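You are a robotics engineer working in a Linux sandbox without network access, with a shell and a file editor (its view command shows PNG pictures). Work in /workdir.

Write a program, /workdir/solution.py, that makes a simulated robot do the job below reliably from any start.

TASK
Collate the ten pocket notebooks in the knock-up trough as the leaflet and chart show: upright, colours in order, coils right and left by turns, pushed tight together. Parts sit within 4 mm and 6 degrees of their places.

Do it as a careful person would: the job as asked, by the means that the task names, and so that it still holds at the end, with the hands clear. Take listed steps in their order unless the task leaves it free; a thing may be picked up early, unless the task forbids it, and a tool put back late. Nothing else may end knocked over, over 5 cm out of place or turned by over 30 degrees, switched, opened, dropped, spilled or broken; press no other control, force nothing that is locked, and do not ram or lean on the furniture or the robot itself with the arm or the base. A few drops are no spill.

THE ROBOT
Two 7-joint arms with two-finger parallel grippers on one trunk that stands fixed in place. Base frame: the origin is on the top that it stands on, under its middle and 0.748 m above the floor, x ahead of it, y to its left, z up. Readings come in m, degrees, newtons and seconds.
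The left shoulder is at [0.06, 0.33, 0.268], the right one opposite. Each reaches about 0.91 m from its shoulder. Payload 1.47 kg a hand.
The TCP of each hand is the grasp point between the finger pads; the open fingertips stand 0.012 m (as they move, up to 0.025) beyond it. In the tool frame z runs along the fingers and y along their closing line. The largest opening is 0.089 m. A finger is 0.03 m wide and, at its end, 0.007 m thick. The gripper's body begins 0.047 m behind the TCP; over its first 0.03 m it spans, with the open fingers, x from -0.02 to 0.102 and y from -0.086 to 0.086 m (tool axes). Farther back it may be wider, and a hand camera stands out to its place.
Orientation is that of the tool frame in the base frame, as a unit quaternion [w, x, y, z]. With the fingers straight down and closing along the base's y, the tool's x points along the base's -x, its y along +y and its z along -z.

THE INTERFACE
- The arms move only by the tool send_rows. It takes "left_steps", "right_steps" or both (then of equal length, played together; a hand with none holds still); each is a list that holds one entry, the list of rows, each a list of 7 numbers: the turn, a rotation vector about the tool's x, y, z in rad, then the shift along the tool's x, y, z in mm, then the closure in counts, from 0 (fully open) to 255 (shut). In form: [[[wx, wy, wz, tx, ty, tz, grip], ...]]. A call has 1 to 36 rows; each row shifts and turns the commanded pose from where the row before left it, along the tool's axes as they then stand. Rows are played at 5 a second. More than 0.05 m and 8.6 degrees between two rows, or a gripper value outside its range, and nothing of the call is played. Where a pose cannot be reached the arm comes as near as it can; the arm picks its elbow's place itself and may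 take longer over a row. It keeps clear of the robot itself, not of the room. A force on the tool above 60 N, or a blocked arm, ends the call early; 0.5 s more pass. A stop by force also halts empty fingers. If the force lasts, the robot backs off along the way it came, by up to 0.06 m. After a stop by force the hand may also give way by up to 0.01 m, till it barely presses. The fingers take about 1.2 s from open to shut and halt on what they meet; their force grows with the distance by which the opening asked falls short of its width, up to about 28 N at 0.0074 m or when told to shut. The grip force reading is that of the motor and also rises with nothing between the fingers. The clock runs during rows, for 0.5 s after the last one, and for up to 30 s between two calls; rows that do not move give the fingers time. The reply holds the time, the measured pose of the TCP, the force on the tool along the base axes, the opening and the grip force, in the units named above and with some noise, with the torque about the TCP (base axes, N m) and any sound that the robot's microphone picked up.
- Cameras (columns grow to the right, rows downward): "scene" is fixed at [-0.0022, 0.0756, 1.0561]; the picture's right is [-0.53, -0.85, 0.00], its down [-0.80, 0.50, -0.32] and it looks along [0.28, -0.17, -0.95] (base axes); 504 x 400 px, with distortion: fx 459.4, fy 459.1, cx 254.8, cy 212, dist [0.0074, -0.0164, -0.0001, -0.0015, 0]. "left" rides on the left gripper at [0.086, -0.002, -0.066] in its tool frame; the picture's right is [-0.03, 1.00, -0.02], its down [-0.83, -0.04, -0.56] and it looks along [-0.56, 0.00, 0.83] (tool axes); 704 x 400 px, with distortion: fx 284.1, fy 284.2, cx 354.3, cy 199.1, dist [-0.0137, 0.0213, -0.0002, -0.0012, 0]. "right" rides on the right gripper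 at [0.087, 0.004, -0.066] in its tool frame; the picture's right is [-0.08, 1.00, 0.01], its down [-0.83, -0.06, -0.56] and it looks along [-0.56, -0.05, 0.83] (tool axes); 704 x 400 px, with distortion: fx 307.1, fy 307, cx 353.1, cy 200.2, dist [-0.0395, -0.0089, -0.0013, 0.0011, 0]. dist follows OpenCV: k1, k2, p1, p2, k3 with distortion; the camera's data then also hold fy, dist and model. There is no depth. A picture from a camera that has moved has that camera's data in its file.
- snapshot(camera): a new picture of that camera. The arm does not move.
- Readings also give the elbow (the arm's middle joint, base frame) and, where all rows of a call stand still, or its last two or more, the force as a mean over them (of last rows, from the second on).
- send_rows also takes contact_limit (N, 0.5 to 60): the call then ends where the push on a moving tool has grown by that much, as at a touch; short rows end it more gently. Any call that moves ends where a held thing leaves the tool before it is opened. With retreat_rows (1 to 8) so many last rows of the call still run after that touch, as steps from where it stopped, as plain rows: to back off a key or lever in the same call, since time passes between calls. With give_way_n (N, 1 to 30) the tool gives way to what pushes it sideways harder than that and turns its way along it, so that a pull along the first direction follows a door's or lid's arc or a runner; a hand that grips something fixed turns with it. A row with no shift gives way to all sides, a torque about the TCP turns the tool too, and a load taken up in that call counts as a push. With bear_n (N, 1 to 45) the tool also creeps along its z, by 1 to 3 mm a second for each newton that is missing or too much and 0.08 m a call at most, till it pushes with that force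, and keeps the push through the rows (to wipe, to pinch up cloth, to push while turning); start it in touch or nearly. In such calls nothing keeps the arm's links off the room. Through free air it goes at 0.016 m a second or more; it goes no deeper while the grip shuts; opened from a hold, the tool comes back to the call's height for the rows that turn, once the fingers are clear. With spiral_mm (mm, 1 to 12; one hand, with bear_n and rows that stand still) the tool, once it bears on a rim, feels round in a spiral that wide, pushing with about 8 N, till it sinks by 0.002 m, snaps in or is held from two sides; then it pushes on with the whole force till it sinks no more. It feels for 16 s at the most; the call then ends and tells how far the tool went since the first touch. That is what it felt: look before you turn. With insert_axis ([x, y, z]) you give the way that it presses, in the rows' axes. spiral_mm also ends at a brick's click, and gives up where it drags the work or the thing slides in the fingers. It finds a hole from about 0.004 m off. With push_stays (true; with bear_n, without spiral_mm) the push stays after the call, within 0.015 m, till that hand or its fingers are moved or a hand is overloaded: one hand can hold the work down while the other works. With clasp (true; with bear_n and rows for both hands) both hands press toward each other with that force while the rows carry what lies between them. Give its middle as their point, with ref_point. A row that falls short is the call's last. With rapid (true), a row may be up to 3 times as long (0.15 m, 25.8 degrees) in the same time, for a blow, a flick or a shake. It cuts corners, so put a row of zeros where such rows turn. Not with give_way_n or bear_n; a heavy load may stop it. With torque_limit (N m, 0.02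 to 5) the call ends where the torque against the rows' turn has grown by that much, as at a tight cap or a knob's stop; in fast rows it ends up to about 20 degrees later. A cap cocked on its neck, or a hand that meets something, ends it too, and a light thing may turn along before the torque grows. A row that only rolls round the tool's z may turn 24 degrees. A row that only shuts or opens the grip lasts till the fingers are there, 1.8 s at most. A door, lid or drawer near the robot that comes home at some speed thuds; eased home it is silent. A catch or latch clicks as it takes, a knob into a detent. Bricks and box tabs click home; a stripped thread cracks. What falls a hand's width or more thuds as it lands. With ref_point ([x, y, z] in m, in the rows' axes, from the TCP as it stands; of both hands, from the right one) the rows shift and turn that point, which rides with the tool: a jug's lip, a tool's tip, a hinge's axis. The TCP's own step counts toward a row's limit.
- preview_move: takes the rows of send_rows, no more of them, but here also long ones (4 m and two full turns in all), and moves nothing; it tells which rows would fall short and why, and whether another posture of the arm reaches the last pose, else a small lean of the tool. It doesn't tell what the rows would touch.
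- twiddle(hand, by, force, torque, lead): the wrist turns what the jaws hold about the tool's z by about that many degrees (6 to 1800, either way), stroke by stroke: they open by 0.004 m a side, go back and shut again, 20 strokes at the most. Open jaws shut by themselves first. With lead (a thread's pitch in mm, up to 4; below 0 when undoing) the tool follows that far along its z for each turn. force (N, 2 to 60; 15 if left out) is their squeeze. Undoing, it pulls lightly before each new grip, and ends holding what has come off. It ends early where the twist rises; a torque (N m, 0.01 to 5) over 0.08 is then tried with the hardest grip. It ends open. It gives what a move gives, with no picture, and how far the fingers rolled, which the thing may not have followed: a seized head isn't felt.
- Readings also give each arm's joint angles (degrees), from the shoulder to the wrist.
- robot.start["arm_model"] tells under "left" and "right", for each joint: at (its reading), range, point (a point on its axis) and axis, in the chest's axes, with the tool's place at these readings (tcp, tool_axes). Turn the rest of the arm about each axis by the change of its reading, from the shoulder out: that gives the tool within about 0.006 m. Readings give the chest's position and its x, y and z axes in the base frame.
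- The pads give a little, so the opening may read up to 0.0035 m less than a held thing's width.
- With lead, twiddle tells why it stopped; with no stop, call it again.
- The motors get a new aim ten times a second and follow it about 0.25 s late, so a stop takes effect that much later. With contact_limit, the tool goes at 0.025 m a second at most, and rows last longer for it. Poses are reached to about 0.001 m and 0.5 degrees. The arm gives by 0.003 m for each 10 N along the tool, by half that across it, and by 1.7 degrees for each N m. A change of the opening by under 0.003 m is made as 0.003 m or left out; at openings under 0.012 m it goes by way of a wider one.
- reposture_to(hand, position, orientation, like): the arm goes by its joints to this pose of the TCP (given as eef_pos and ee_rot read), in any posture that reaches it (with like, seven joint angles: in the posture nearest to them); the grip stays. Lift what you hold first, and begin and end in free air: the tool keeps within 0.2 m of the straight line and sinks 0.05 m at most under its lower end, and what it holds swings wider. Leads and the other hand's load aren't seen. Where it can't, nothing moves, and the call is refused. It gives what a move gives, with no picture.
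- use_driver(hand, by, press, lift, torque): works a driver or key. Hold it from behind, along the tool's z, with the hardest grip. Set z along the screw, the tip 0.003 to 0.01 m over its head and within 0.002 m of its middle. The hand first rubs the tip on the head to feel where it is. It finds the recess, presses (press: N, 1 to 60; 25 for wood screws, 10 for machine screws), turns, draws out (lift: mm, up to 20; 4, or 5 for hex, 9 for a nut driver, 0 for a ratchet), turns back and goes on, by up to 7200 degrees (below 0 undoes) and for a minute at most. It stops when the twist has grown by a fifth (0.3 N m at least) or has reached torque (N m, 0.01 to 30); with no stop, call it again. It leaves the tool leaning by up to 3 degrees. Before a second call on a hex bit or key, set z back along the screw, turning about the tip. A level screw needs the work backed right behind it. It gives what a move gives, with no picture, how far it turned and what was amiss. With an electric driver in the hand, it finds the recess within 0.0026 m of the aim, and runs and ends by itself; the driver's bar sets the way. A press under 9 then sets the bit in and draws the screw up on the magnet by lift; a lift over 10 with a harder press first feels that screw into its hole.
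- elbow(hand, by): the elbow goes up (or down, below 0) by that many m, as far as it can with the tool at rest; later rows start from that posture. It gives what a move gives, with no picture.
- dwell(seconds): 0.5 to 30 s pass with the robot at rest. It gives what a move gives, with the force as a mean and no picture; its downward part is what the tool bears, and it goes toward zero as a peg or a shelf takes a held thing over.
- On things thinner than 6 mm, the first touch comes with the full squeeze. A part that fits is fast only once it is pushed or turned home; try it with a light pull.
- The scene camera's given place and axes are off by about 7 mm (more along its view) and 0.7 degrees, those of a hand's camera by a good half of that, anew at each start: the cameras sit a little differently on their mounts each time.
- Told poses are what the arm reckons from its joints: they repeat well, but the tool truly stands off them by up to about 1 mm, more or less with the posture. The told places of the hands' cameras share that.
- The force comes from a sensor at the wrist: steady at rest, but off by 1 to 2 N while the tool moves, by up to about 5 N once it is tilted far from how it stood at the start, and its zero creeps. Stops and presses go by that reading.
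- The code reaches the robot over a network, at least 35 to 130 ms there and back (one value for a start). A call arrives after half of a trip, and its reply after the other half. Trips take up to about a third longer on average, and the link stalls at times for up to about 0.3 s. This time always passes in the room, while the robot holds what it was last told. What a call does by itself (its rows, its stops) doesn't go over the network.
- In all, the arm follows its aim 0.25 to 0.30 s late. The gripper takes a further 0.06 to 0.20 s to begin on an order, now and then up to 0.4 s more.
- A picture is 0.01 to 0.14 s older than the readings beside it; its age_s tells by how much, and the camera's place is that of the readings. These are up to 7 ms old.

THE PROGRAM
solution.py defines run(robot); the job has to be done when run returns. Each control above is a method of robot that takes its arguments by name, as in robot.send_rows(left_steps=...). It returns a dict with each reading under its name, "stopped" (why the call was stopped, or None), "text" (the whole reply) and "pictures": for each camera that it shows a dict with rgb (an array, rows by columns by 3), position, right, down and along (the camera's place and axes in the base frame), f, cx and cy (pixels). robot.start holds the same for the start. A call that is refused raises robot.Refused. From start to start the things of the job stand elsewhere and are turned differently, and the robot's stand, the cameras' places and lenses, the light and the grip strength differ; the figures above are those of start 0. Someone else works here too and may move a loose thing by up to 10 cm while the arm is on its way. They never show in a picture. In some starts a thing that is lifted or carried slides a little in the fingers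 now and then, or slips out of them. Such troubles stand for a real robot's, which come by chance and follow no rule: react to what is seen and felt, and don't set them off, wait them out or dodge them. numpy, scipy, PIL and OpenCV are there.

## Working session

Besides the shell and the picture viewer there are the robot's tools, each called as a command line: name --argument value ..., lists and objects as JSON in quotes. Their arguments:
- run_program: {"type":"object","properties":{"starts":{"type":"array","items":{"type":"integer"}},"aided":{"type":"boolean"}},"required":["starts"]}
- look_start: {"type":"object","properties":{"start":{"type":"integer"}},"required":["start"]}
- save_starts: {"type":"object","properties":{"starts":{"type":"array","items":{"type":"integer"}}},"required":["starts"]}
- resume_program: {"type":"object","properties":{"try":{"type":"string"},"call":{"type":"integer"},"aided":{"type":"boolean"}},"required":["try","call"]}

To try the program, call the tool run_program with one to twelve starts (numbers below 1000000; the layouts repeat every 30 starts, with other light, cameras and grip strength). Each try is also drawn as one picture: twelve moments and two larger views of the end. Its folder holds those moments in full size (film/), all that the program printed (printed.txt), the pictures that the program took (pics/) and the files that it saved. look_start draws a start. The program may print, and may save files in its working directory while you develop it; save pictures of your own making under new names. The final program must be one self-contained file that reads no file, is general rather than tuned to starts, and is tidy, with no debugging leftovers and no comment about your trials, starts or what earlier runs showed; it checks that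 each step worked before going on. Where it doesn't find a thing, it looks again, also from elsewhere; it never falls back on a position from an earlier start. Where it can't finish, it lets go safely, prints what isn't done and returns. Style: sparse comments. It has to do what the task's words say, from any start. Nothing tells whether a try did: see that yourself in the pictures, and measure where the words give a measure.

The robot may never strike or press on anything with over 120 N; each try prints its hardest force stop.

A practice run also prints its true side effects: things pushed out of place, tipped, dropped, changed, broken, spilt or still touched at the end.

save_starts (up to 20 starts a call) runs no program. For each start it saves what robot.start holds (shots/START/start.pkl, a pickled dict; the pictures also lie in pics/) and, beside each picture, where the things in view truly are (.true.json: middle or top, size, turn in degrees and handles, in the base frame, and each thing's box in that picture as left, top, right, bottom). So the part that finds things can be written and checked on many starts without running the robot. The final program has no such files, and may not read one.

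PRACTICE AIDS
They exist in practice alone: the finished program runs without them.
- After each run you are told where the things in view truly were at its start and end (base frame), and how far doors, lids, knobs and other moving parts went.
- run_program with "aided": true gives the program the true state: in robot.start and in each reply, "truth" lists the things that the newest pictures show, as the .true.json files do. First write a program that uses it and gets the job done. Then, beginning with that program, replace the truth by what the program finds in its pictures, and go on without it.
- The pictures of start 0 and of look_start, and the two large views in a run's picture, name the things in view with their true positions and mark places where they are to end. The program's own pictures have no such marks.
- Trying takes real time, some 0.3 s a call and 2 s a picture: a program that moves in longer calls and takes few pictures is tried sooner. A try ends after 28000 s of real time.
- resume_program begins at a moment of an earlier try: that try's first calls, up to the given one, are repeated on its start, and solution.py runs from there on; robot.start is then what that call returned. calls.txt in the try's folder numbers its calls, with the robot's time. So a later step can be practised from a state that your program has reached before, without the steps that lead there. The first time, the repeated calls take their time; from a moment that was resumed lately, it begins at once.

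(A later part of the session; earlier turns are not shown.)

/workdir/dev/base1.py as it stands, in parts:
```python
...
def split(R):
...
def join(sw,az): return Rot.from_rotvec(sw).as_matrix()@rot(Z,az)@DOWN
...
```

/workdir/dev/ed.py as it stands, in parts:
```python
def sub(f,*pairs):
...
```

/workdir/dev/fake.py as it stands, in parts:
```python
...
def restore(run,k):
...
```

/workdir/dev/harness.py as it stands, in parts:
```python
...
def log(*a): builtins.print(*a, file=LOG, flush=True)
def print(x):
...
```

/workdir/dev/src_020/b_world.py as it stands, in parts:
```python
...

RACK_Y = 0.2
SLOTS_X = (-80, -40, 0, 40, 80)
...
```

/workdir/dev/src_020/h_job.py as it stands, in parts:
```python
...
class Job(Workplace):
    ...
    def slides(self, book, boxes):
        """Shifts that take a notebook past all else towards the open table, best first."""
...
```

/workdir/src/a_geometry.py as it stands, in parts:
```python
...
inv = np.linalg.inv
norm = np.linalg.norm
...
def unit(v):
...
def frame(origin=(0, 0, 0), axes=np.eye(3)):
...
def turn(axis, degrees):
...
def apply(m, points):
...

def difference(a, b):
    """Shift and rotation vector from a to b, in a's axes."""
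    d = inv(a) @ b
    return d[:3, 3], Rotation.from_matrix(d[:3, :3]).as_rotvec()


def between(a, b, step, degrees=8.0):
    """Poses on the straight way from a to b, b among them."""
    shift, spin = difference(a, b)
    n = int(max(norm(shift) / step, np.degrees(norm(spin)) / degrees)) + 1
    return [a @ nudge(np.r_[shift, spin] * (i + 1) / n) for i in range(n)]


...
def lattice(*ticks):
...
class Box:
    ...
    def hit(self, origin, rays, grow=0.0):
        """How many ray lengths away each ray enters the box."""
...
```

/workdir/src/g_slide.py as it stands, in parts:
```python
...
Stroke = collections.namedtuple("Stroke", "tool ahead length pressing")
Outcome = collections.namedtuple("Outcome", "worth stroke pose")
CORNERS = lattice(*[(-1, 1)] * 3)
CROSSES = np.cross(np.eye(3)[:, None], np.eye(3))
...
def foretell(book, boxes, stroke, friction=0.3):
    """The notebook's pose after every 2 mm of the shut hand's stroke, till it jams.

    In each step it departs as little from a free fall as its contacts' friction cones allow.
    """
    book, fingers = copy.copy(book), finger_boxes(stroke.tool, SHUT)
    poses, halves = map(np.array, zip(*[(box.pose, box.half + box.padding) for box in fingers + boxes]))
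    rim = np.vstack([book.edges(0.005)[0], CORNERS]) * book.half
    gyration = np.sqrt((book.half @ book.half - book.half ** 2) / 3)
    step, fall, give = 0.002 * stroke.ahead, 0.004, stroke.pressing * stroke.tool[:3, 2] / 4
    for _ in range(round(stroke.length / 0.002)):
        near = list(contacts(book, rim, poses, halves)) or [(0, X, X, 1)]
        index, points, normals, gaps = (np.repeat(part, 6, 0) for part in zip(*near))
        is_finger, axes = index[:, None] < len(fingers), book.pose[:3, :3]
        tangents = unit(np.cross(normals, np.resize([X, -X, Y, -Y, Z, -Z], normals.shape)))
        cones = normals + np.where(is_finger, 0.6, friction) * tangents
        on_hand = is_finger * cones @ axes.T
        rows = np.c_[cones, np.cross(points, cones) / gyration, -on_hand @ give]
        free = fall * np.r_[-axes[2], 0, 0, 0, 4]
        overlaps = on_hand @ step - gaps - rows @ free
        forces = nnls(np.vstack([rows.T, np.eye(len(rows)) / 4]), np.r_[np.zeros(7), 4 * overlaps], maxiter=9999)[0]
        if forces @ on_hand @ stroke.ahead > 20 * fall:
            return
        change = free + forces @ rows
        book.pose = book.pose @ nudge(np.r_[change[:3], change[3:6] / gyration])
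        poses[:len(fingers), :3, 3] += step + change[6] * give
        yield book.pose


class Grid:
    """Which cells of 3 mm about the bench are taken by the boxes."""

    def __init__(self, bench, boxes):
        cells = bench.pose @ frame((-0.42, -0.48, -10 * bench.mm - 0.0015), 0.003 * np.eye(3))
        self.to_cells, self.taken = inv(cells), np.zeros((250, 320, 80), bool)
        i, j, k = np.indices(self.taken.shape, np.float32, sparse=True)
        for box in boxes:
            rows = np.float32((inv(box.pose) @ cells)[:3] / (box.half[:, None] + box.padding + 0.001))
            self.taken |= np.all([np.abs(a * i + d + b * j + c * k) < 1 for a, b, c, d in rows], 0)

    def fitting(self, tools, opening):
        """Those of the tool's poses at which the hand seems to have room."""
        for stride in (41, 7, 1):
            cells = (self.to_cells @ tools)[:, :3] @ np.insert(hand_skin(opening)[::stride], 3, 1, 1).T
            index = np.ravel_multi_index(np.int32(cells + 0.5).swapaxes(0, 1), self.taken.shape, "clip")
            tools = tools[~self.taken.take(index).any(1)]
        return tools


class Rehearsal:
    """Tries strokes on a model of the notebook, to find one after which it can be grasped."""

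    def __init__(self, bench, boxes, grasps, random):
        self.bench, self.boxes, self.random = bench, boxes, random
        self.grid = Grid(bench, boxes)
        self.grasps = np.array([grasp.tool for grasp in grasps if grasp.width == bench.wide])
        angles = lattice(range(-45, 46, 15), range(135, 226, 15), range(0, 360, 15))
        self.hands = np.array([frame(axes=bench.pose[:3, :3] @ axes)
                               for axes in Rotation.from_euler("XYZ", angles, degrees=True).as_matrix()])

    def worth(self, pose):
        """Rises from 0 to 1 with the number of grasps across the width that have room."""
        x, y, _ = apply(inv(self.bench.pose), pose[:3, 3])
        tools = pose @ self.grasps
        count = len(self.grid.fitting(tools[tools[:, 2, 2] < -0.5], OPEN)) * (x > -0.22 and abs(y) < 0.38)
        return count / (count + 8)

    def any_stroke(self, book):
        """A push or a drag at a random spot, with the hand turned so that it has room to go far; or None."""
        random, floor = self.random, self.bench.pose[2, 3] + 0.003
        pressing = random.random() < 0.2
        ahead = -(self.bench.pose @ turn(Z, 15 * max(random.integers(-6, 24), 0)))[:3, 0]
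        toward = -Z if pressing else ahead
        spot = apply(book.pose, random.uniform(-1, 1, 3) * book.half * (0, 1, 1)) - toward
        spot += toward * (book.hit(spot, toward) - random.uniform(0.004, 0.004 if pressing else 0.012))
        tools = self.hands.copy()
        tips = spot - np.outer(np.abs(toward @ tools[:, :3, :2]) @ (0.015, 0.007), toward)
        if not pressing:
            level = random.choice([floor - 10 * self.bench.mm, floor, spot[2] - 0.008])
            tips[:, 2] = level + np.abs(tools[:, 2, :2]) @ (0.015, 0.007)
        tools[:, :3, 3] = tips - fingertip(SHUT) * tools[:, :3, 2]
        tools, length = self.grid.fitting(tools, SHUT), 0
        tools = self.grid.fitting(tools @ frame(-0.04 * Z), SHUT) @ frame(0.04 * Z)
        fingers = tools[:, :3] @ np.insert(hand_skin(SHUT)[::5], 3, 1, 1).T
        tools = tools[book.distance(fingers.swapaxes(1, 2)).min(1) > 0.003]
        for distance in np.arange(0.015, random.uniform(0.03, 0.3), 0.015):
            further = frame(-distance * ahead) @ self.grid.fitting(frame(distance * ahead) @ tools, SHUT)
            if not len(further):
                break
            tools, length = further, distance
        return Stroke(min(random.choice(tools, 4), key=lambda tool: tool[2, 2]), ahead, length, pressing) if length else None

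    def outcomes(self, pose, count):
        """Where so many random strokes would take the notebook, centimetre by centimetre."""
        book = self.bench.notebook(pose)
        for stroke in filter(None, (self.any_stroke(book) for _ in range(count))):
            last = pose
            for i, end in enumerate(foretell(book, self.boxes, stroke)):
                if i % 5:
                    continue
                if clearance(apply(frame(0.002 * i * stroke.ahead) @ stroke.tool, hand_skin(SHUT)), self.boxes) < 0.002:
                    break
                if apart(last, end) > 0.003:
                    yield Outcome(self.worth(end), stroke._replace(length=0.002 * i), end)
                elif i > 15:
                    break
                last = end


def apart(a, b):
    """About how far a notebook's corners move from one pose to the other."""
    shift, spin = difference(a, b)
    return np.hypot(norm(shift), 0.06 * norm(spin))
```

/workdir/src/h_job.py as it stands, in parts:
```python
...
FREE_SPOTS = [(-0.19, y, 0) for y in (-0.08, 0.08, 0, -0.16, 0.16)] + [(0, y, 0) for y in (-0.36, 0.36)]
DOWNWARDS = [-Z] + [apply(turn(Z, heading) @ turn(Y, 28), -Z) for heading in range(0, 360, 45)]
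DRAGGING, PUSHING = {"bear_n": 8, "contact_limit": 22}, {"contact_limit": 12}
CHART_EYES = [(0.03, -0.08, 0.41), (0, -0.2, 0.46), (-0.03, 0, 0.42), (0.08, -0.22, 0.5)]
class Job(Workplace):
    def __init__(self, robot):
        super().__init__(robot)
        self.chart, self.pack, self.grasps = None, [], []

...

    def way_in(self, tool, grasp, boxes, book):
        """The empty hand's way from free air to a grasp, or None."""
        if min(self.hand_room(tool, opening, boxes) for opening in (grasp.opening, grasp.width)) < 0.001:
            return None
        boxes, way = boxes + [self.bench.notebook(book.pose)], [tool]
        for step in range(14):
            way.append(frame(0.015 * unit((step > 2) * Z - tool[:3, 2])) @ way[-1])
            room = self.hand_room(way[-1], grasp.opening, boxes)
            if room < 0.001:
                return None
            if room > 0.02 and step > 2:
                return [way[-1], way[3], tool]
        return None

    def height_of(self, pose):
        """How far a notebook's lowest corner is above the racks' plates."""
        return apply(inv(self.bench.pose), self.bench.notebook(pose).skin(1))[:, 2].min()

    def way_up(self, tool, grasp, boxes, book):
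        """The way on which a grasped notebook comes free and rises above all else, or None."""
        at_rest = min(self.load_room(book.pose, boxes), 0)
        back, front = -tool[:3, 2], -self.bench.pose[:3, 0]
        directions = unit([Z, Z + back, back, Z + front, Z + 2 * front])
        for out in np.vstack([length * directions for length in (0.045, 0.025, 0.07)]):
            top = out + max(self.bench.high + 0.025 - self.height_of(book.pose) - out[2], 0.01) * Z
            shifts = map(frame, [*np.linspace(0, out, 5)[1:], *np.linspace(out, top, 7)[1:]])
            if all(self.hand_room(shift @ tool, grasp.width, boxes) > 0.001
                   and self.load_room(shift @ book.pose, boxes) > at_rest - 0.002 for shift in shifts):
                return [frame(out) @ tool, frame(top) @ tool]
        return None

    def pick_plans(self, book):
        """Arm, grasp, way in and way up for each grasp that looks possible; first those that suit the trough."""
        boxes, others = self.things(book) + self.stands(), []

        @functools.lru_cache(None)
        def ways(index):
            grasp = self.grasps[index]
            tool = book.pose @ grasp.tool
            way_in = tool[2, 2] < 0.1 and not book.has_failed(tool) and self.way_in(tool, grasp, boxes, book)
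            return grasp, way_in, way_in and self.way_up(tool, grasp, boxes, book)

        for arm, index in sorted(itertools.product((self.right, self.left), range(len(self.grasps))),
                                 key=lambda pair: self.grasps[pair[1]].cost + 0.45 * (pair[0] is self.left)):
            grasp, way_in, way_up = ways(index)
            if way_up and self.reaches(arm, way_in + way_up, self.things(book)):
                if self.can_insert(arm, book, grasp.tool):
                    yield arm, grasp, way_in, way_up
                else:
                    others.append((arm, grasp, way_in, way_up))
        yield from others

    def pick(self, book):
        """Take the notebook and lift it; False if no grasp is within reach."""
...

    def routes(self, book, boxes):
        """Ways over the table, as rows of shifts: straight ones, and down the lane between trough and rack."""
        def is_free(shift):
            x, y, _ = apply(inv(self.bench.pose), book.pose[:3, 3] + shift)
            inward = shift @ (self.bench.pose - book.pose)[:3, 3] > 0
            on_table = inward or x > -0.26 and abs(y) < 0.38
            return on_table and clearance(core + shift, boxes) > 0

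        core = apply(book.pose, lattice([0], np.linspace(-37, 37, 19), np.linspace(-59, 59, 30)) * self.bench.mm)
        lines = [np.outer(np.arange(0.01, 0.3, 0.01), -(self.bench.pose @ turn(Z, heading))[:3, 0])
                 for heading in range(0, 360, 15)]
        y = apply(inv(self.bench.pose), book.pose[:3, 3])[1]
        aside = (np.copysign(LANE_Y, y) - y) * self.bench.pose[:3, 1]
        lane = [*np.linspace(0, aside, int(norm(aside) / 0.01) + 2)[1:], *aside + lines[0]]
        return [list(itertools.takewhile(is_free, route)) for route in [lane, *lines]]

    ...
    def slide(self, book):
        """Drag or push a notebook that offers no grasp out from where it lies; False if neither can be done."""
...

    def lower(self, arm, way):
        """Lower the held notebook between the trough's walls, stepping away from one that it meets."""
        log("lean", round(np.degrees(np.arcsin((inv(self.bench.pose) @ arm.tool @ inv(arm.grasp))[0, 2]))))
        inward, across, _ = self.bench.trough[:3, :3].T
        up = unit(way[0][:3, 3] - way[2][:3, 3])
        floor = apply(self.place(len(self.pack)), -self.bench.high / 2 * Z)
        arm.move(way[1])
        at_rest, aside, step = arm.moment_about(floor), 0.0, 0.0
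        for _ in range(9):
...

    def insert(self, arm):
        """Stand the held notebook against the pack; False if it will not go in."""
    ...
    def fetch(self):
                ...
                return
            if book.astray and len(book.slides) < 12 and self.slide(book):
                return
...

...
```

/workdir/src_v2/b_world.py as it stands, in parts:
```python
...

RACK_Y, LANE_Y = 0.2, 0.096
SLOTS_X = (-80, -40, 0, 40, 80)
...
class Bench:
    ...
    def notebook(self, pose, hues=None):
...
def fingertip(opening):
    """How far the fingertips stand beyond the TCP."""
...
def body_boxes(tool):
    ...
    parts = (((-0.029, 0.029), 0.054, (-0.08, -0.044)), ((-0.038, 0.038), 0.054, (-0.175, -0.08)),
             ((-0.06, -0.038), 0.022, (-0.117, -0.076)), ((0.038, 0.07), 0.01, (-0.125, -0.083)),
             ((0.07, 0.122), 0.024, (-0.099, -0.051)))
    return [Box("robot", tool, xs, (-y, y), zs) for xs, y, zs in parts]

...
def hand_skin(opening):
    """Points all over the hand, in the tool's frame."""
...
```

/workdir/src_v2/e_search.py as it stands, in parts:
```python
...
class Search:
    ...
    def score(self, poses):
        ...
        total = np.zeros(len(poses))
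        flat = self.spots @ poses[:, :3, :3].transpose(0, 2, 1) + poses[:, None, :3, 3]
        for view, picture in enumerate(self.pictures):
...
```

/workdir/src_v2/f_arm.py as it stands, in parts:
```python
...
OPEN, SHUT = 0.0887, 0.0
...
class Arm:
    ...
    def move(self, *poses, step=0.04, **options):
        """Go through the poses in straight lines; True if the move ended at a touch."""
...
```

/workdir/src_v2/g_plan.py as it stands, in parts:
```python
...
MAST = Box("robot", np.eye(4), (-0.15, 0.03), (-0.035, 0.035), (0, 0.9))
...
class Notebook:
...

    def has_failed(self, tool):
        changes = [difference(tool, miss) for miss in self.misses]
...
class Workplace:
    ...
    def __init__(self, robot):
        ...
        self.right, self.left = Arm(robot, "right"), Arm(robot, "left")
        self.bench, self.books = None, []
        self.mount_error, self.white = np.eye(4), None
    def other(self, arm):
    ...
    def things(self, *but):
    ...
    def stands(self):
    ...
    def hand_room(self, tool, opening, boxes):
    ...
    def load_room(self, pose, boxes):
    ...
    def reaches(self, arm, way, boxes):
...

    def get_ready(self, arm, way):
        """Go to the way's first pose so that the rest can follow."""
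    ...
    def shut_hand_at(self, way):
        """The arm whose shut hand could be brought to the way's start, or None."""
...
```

```bash
cd /workdir && python3 - <<'E'
import sys; sys.path.insert(0,'/workdir/dev')
from ed import sub
f='src/g_slide.py'
sub(f,'Outcome = collections.namedtuple("Outcome", "worth stroke pose")','Outcome = collections.namedtuple("Outcome", "pose worth chance before strokes")',
'''    """The notebook's pose after every 2 mm of the shut hand's stroke, till it jams.

    In each step it departs''','''    """The notebook's and the tool's pose after every 2 mm of the shut hand's stroke, till it jams.

    In each step the notebook departs''',
'''        yield book.pose
''','''        yield book.pose, poses[0] @ inv(fingers[0].pose) @ stroke.tool
''',
('class Rehearsal:',None),'''class Rehearsal:
    """Tries strokes on a model of a notebook, to find those after which it can be grasped."""

    def __init__(self, workplace, book):
        self.workplace, self.book, self.bench = workplace, book, workplace.bench
        self.boxes = workplace.things(book) + workplace.stands()
        self.grid, self.random = Grid(self.bench, self.boxes), np.random.default_rng(len(book.slides))
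        self.grasps = [grasp for grasp in workplace.grasps if grasp.width == self.bench.wide]
        self.holds = np.array([grasp.tool for grasp in self.grasps])
        angles = lattice(range(-45, 46, 15), range(135, 226, 15), range(0, 360, 15))
        self.hands = np.array([self.bench.pose @ frame(axes=axes)
                               for axes in Rotation.from_euler("XYZ", angles, degrees=True).as_matrix()])

    def roomy_grasps(self, pose):
        tools = pose @ self.holds
        x, y, _ = apply(inv(self.bench.pose), pose[:3, 3])
        downward = np.flatnonzero((tools[:, 2, 2] < -0.5) & (x > -0.22) & (abs(y) < 0.38))
        return downward[self.grid.fitting(tools[downward], OPEN)]

    def worth(self, pose):
        return 1 - 6 / (6 + len(self.roomy_grasps(pose)))

    def can_grasp(self, pose):
        for index in self.random.permutation(self.roomy_grasps(pose))[:5]:
            way_in, way_up = self.workplace.ways(pose, self.grasps[index], self.boxes)
            if way_up and self.workplace.either_reaches(way_in + way_up, self.book):
                return True
        return False

    def any_stroke(self, book):
        """A push or a drag at a random spot, with the hand turned so that it has room to go far; or None."""
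        random, floor = self.random, self.bench.pose[2, 3] + 0.003
        pressing = random.random() < 0.2
        ahead = -(self.bench.pose @ turn(Z, 15 * max(random.integers(-6, 24), 0)))[:3, 0]
        toward, gap = (-Z, 0.004) if pressing else (ahead, random.uniform(0.004, 0.012))
        far = apply(book.pose, random.uniform(-1, 1, 3) * book.half * (0, 1, 1)) - toward
        spot, tools = far + toward * (book.hit(far, toward) - gap), self.hands.copy()
        tips = spot - np.outer(np.abs(toward @ tools[:, :3, :2]) @ HALF_TIP, toward)
        if not pressing:
            level = random.choice([floor - 10 * self.bench.mm, floor, spot[2] - 0.008])
            tips[:, 2] = level + np.abs(tools[:, 2, :2]) @ HALF_TIP
        tools[:, :3, 3] = tips - fingertip(SHUT) * tools[:, :3, 2]
        for back in (0, 0.04):
            tools = tools[self.grid.fitting(tools @ frame(-back * Z), SHUT)]
        tools, length = tools[book.distance(spread_over(tools, hand_skin(SHUT)[::5])).min(1) > 0.003], 0
        for distance in np.arange(0.015, random.uniform(0.03, 0.3), 0.015):
            fitting = self.grid.fitting(frame(distance * ahead) @ tools, SHUT)
            if not len(fitting):
                break
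            tools, length = tools[fitting], distance
        return length and Stroke(min(random.choice(tools, 4), key=lambda tool: tool[2, 2]), ahead, length, pressing)

    def chance(self, pose, stroke):
        """A drag depends on the fingertips' grip, and what has failed is apt to fail again."""
        failures = sum(apart(before, pose) < 0.015 and made.pressing == stroke.pressing
                       and made.ahead @ stroke.ahead > 0.8 for before, made in self.book.slides)
        return (0.45 if stroke.pressing else 0.8) * 0.3 ** failures

    def outcomes(self, start, count):
        """Where so many random strokes would take the notebook next, centimetre by centimetre."""
        book = self.bench.notebook(start.pose)
        for stroke in filter(None, (self.any_stroke(book) for _ in range(count))):
            last, chance = start.pose, start.chance * self.chance(start.pose, stroke)
            for pose, tool in itertools.islice(foretell(book, self.boxes, stroke), 2, None, 5):
                length = (tool - stroke.tool)[:3, 3] @ stroke.ahead
                moved = apart(last, pose) > 0.003
                if length > 0.03 and not moved or self.workplace.hand_room(tool, SHUT, self.boxes) < 0.002:
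                    break
                if moved:
                    strokes = start.strokes + [stroke._replace(length=length)]
                    yield Outcome(pose, self.worth(pose), chance, start.pose, strokes)
                last = pose

    def sure_worth(self, outcome):
        """The mean worth at rest if the hand's place and the friction are a little off."""
        stroke, worths = outcome.strokes[-1], []
        for friction, aside, rise in ((0.2, 0.002, 0), (0.5, -0.002, 0), (0.35, 0, 0.002)):
            pose, offset = outcome.before, frame(aside * np.cross(Z, stroke.ahead) + rise * Z)
            for part in (stroke._replace(tool=offset @ stroke.tool), Stroke(frame(Z), X, 0.03, False)):
                for pose, _ in foretell(self.bench.notebook(pose), self.boxes, part, friction):
                    pass
            worths.append(self.worth(pose))
        return np.mean(worths)

    def can_make(self, outcome):
        way = self.workplace.way_for(outcome.strokes[-1], outcome.before, self.boxes)
        return way and self.workplace.either_reaches(way, self.book)

    def plans(self):
        """First strokes and their promise, best first. The search goes on from poses unlike those tried."""
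        start = Outcome(self.book.pose, 0, 1, None, [])
        plans, fringe, novelty, tried = [], [], np.zeros(0), []
        for count, enough in zip([1500] + [400] * 15, np.geomspace(0.5, 0.05, 16)):
            outcomes = sorted(self.outcomes(start, count), key=lambda o: o.strokes[-1].length / 2 - o.chance * o.worth)
            distinct = {id(o.strokes[-1].tool): o for o in reversed(outcomes) if o.worth}
            best = sorted(distinct.values(), key=lambda o: -o.chance * o.worth)[:count // 40]
            good = itertools.islice((o for o in best if self.can_make(o) and self.can_grasp(o.pose)), count // 150)
            plans += [(o.chance * self.sure_worth(o), o) for o in good]
            if any(promise > enough for promise, _ in plans):
                break
            tried.append(start.pose)
            fringe += outcomes
            fringe.sort(key=lambda o: -o.chance * min(0.06, *(apart(o.pose, pose) for pose in tried)))
            start = next(filter(self.can_make, fringe[:40]), start)
            plans.append((0.01 * start.chance, start))
        return sorted((plan for plan in plans if plan[1].strokes), key=lambda plan: -plan[0])


''',
'''        """Those of the tool's poses at which the hand seems to have room."""
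        for stride in (41, 7, 1):
            cells = (self.to_cells @ tools)[:, :3] @ np.insert(hand_skin(opening)[::stride], 3, 1, 1).T
            index = np.ravel_multi_index(np.int32(cells + 0.5).swapaxes(0, 1), self.taken.shape, "clip")
            tools = tools[~self.taken.take(index).any(1)]
        return tools
''','''        """The indices of the tool's poses at which the hand has room."""
        kept = np.arange(len(tools))
        for stride in (41, 7, 1):
            cells = np.int32(spread_over(self.to_cells @ tools[kept], hand_skin(opening)[::stride]) + 0.5)
            kept = kept[~self.taken.take(np.ravel_multi_index(cells.T, self.taken.shape, "clip")).any(0)][:150]
        return kept
''',
'CORNERS =','HALF_TIP = (0.015, 0.007)\nCORNERS =')
sub(f,'[:150]\n        return kept','\n        return kept','''        for back in (0, 0.04):
            tools = tools[self.grid.fitting(tools @ frame(-back * Z), SHUT)]
''','''        tools = random.permutation(tools[self.grid.fitting(tools, SHUT)])[:60]
        tools = tools[self.grid.fitting(tools @ frame(-0.04 * Z), SHUT)]
''')
sub('a','''def difference(a, b):''','''def spread_over(poses, points):
    """The points as they lie in each of the poses."""
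    return points @ poses[:, :3, :3].transpose(0, 2, 1) + poses[:, None, :3, 3]


def difference(a, b):''','''def between(a''','''def apart(a, b):
    """About how far a notebook's corners move from one pose to the other."""
    return norm((a - b) * (0, 0.04, 0.06, 1))


def between(a''')
sub('e',"self.spots @ poses[:, :3, :3].transpose(0, 2, 1) + poses[:, None, :3, 3]","spread_over(poses, self.spots)")
sub('b','RACK_Y, LANE_Y = 0.2, 0.096','RACK_Y = 0.2','((-0.06, -0.038), 0.022, (-0.117, -0.076))','((-0.062, -0.038), 0.022, (-0.117, -0.076))','((0.07, 0.122), 0.024, (-0.099, -0.051))','((0.068, 0.124), 0.0265, (-0.099, -0.049))')
sub('src/g_plan.py','self.bench, self.books = None, []','self.bench, self.books, self.grasps = None, [], []','''    def get_ready(self''','''    def either_reaches(self, way, *but):
        return any(self.reaches(arm, way, self.things(*but) + [MAST]) for arm in (self.right, self.left))

    def get_ready(self''')
sub('h','self.chart, self.pack, self.grasps = None, [], []','self.chart, self.pack = None, []',
('    def way_in(self','    def height_of'),'''    def way_in(self, tool, opening, boxes):
        """The empty hand's way from free air to the pose, or None."""
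        way = [tool]
        for step in range(14):
            way.append(frame(0.015 * unit((step > 2) * Z - tool[:3, 2])) @ way[-1])
            room = self.hand_room(way[-1], opening, boxes)
            if room < 0.001:
                return None
            if room > 0.02 and step > 2:
                return [way[-1], way[3], tool]
        return None

''',
'def way_up(self, tool, grasp, boxes, book):','def way_up(self, tool, grasp, boxes, pose):','self.load_room(book.pose, boxes), 0)','self.load_room(pose, boxes), 0)','self.height_of(book.pose) - out[2]','self.height_of(pose) - out[2]','self.load_room(shift @ book.pose, boxes)','self.load_room(shift @ pose, boxes)',
('    def pick_plans(self','            if way_up and self.reaches'),'''    def ways(self, pose, grasp, boxes):
        """The way in and the way up for a grasp of a notebook at this pose; a false value for one that is barred."""
        tool = pose @ grasp.tool
        way_in = (tool[2, 2] < 0.1 and all(self.hand_room(tool, width, boxes) > 0.001 for width in grasp[2:])
                  and self.way_in(tool, grasp.opening, boxes + [self.bench.notebook(pose)]))
        return way_in, way_in and self.way_up(tool, grasp, boxes, pose)

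    def way_for(self, stroke, pose, boxes):
        """The shut hand's way in to a stroke, along it and out again; or None."""
        way_in = self.way_in(stroke.tool, SHUT, boxes + [self.bench.notebook(pose)])
        end, eased = (frame((stroke.length - back) * stroke.ahead) @ stroke.tool for back in (0, 0.004))
        return way_in and way_in + [end] + (self.way_in(eased, SHUT, boxes) or way_in)[::-1]

    def pick_plans(self, book):
        """Arm, grasp, way in and way up for each grasp that looks possible; first those that suit the trough."""
        boxes, others = self.things(book) + self.stands(), []
        grasps = [grasp for grasp in self.grasps if not book.has_failed(book.pose @ grasp.tool)]
        ways = functools.lru_cache(None)(lambda index: self.ways(book.pose, grasps[index], boxes))
        for arm, index in sorted(itertools.product((self.right, self.left), range(len(grasps))),
                                 key=lambda pair: grasps[pair[1]].cost + 0.45 * (pair[0] is self.left)):
            grasp, (way_in, way_up) = grasps[index], ways(index)
''',
('    def routes(self','    def lower(self'),'''    def slide(self, book, plans):
        """Make the first stroke of the first plan that an arm can get to; False if there is none."""
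        for promise, outcome in plans:
            stroke = outcome.strokes[0]
            way = self.way_for(stroke, book.pose, self.things(book) + self.stands())
            arm = self.shut_hand_at(way)
            if arm:
                log("drag", stroke.pressing, len(outcome.strokes), self.bench.pose[:3, :3].T @ stroke.ahead * stroke.length * 1000, round(promise, 2))
                book.slides.append((book.pose, stroke))
                book.pose, book.sure = last_pose(self.bench.notebook(book.pose), self.things(book), stroke), False
                arm.move(way[1])
                arm.move(way[2] @ frame(0.012 * stroke.pressing * Z), contact_limit=3)
                if norm((arm.tool - way[2])[:3, 3]) < 0.004 + 0.012 * stroke.pressing:
                    arm.move(frame(stroke.length * stroke.ahead) @ arm.tool, step=0.007,
                             **DRAGGING if stroke.pressing else PUSHING)
                arm.move(*way[4:] if norm((arm.tool - way[3])[:2, 3]) < 0.012 else way[2::-1], contact_limit=15)
                return True
        return False

    def free(self, book):
        """Slide a notebook that offers no grasp, or else take up one that stands in the way of that."""
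        plans = Rehearsal(self, book).plans()
        neighbours = sorted((other for other in self.books if not other.astray), key=book.distance)
        if self.slide(book, [plan for plan in plans if plan[0] > 0.05 * (len(book.slides) + 1)]):
            return True
        return any(self.pick(other) for other in neighbours if book.distance(other) < 0.2) or self.slide(book, plans)

''',
'len(book.slides) < 12 and self.slide(book)','len(book.slides) < 16 and self.free(book)',
('DOWNWARDS =','DRAGGING'),'')
sub(f,'''class Grid:''','''def last_pose(book, *conditions):
    return [book.pose, *(pose for pose, _ in foretell(book, *conditions))][-1]


class Grid:''','''                for pose, _ in foretell(self.bench.notebook(pose), self.boxes, part, friction):
                    pass
''','''                pose = last_pose(self.bench.notebook(pose), self.boxes, part, friction)
''')
sub('src/g_plan.py','''    def has_failed''','''    def distance(self, other):
        return norm((self.pose - other.pose)[:2, 3])

    def has_failed''')
E
cat > dev/t32.py <<'E'
from fake import *
from multiprocessing import Pool
def xyy(B,P):
    P=inv(B.pose)@P; return f'({P[0,3]*1e3:.0f},{P[1,3]*1e3:.0f},{P[2,3]*1e3:.0f} y{(np.degrees(np.arctan2(P[1,2],P[0,2]))+90)%180-90:.0f})'
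def one(a):
    run,k=a.split(':'); j=restore(run,int(k)); b=[b for b in j.books if b.astray and b not in j.pack][-1]
    t=time.time(); P=Rehearsal(j,b).plans()
    return f"{a} {xyy(j.bench,b.pose)} t{time.time()-t:.0f} "+' | '.join(f"{p:.2f} "+''.join('pd'[s.pressing]+str((s.length*1000*s.ahead@j.bench.pose[:3,:2]).round().astype(int).tolist()) for s in o.strokes)+xyy(j.bench,o.pose) for p,o in P[:2])
CASES='037_start11:491 037_start18:646 037_start18:729 037_start22:508 037_start22:580 037_start26:58 037_start26:139 037_start26:338 037_start28:557 037_start9:352 038_start11:340 038_start18:179 037_start0:428 038_start26:241'.split()
if __name__=='__main__':
  with Pool(2) as p:
    for x in p.imap(one,sys.argv[1:] or CASES): print(x)
E
time python3 dev/t32.py
```

```text
037_start11:491 (146,-96,-6 y-17) t34 0.01 p[15, 4](159,-93,-5 y-16) | 0.00 d[-56, 0](116,-112,-6 y-39)
037_start18:646 (104,-117,7 y-8) t87 0.32 d[-222, 0]p[-46, 0](-114,-114,16 y3) | 0.32 d[-222, 0]p[-46, 0](-111,-111,15 y0)
037_start18:729 (112,-109,-1 y5) t88 0.01 p[73, 20](179,-97,-6 y8) | 0.01 p[17, -64](133,-131,2 y-29)
037_start22:508 (128,-112,-2 y34) t33 0.01 p[48, 28](152,-112,-1 y20) | 0.01 p[0, 26](131,-89,-1 y26)
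037_start22:580 (135,-92,-7 y46) t22 0.01 p[14, 8](150,-90,-5 y42) | 0.01 p[25, -7](146,-92,-5 y49)
037_start26:58 (96,122,22 y39) t45 0.01 p[47, 47](139,124,16 y7) | 0.01 p[-13, 23](90,120,19 y7)
037_start26:139 (106,112,4 y29) t29 0.01 p[26, 0](129,110,2 y26) | 0.01 p[-4, 15](114,115,4 y15)
037_start26:338 (105,-104,3 y-13) t18 0.01 p[-4, -15](107,-113,3 y-6) | 0.01 p[14, -8](113,-104,3 y-9)
037_start28:557 (28,-102,4 y-26) t57 0.76 p[-180, 48](-146,-65,-1 y-15) | 0.74 p[-166, 0](-123,-84,1 y-34)
037_start9:352 (82,-123,17 y-4) t36 0.24 d[-16, -9]p[-48, -28]p[-54, -54](1,-126,65 y-5) | 0.20 d[-16, -9]p[-48, -28]p[-86, 0](-8,-116,60 y-7)
038_start11:340 (30,-103,-6 y0) t16 0.76 p[-186, 0](-146,-102,-5 y-0) | 0.76 p[-186, 0](-147,-103,-5 y-0)
038_start18:179 (14,-116,23 y16) t103 0.25 p[-15, 4]p[31, -18]p[-56, 0]p[-56, 0]p[-126, 0]p[18, -31](-180,-116,0 y3) | 0.25 p[-15, 4]p[31, -18]p[-56, 0]p[-56, 0]p[-126, 0]p[-25, 7](-218,-81,12 y7)
037_start0:428 (-172,-67,-7 y-59) t85 0.75 p[-18, 18](-178,-50,-6 y-68) | 0.75 p[-23, 40](-178,-40,-6 y-68)
038_start26:241 (-175,177,-2 y28) t125 0.59 p[61, -61]p[-8, 14](-164,142,-0 y-9) | 0.01 p[-20, 73](-167,220,-1 y-5)
real	7m32.513s
user	12m56.937s
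sys	0m2.893s
```

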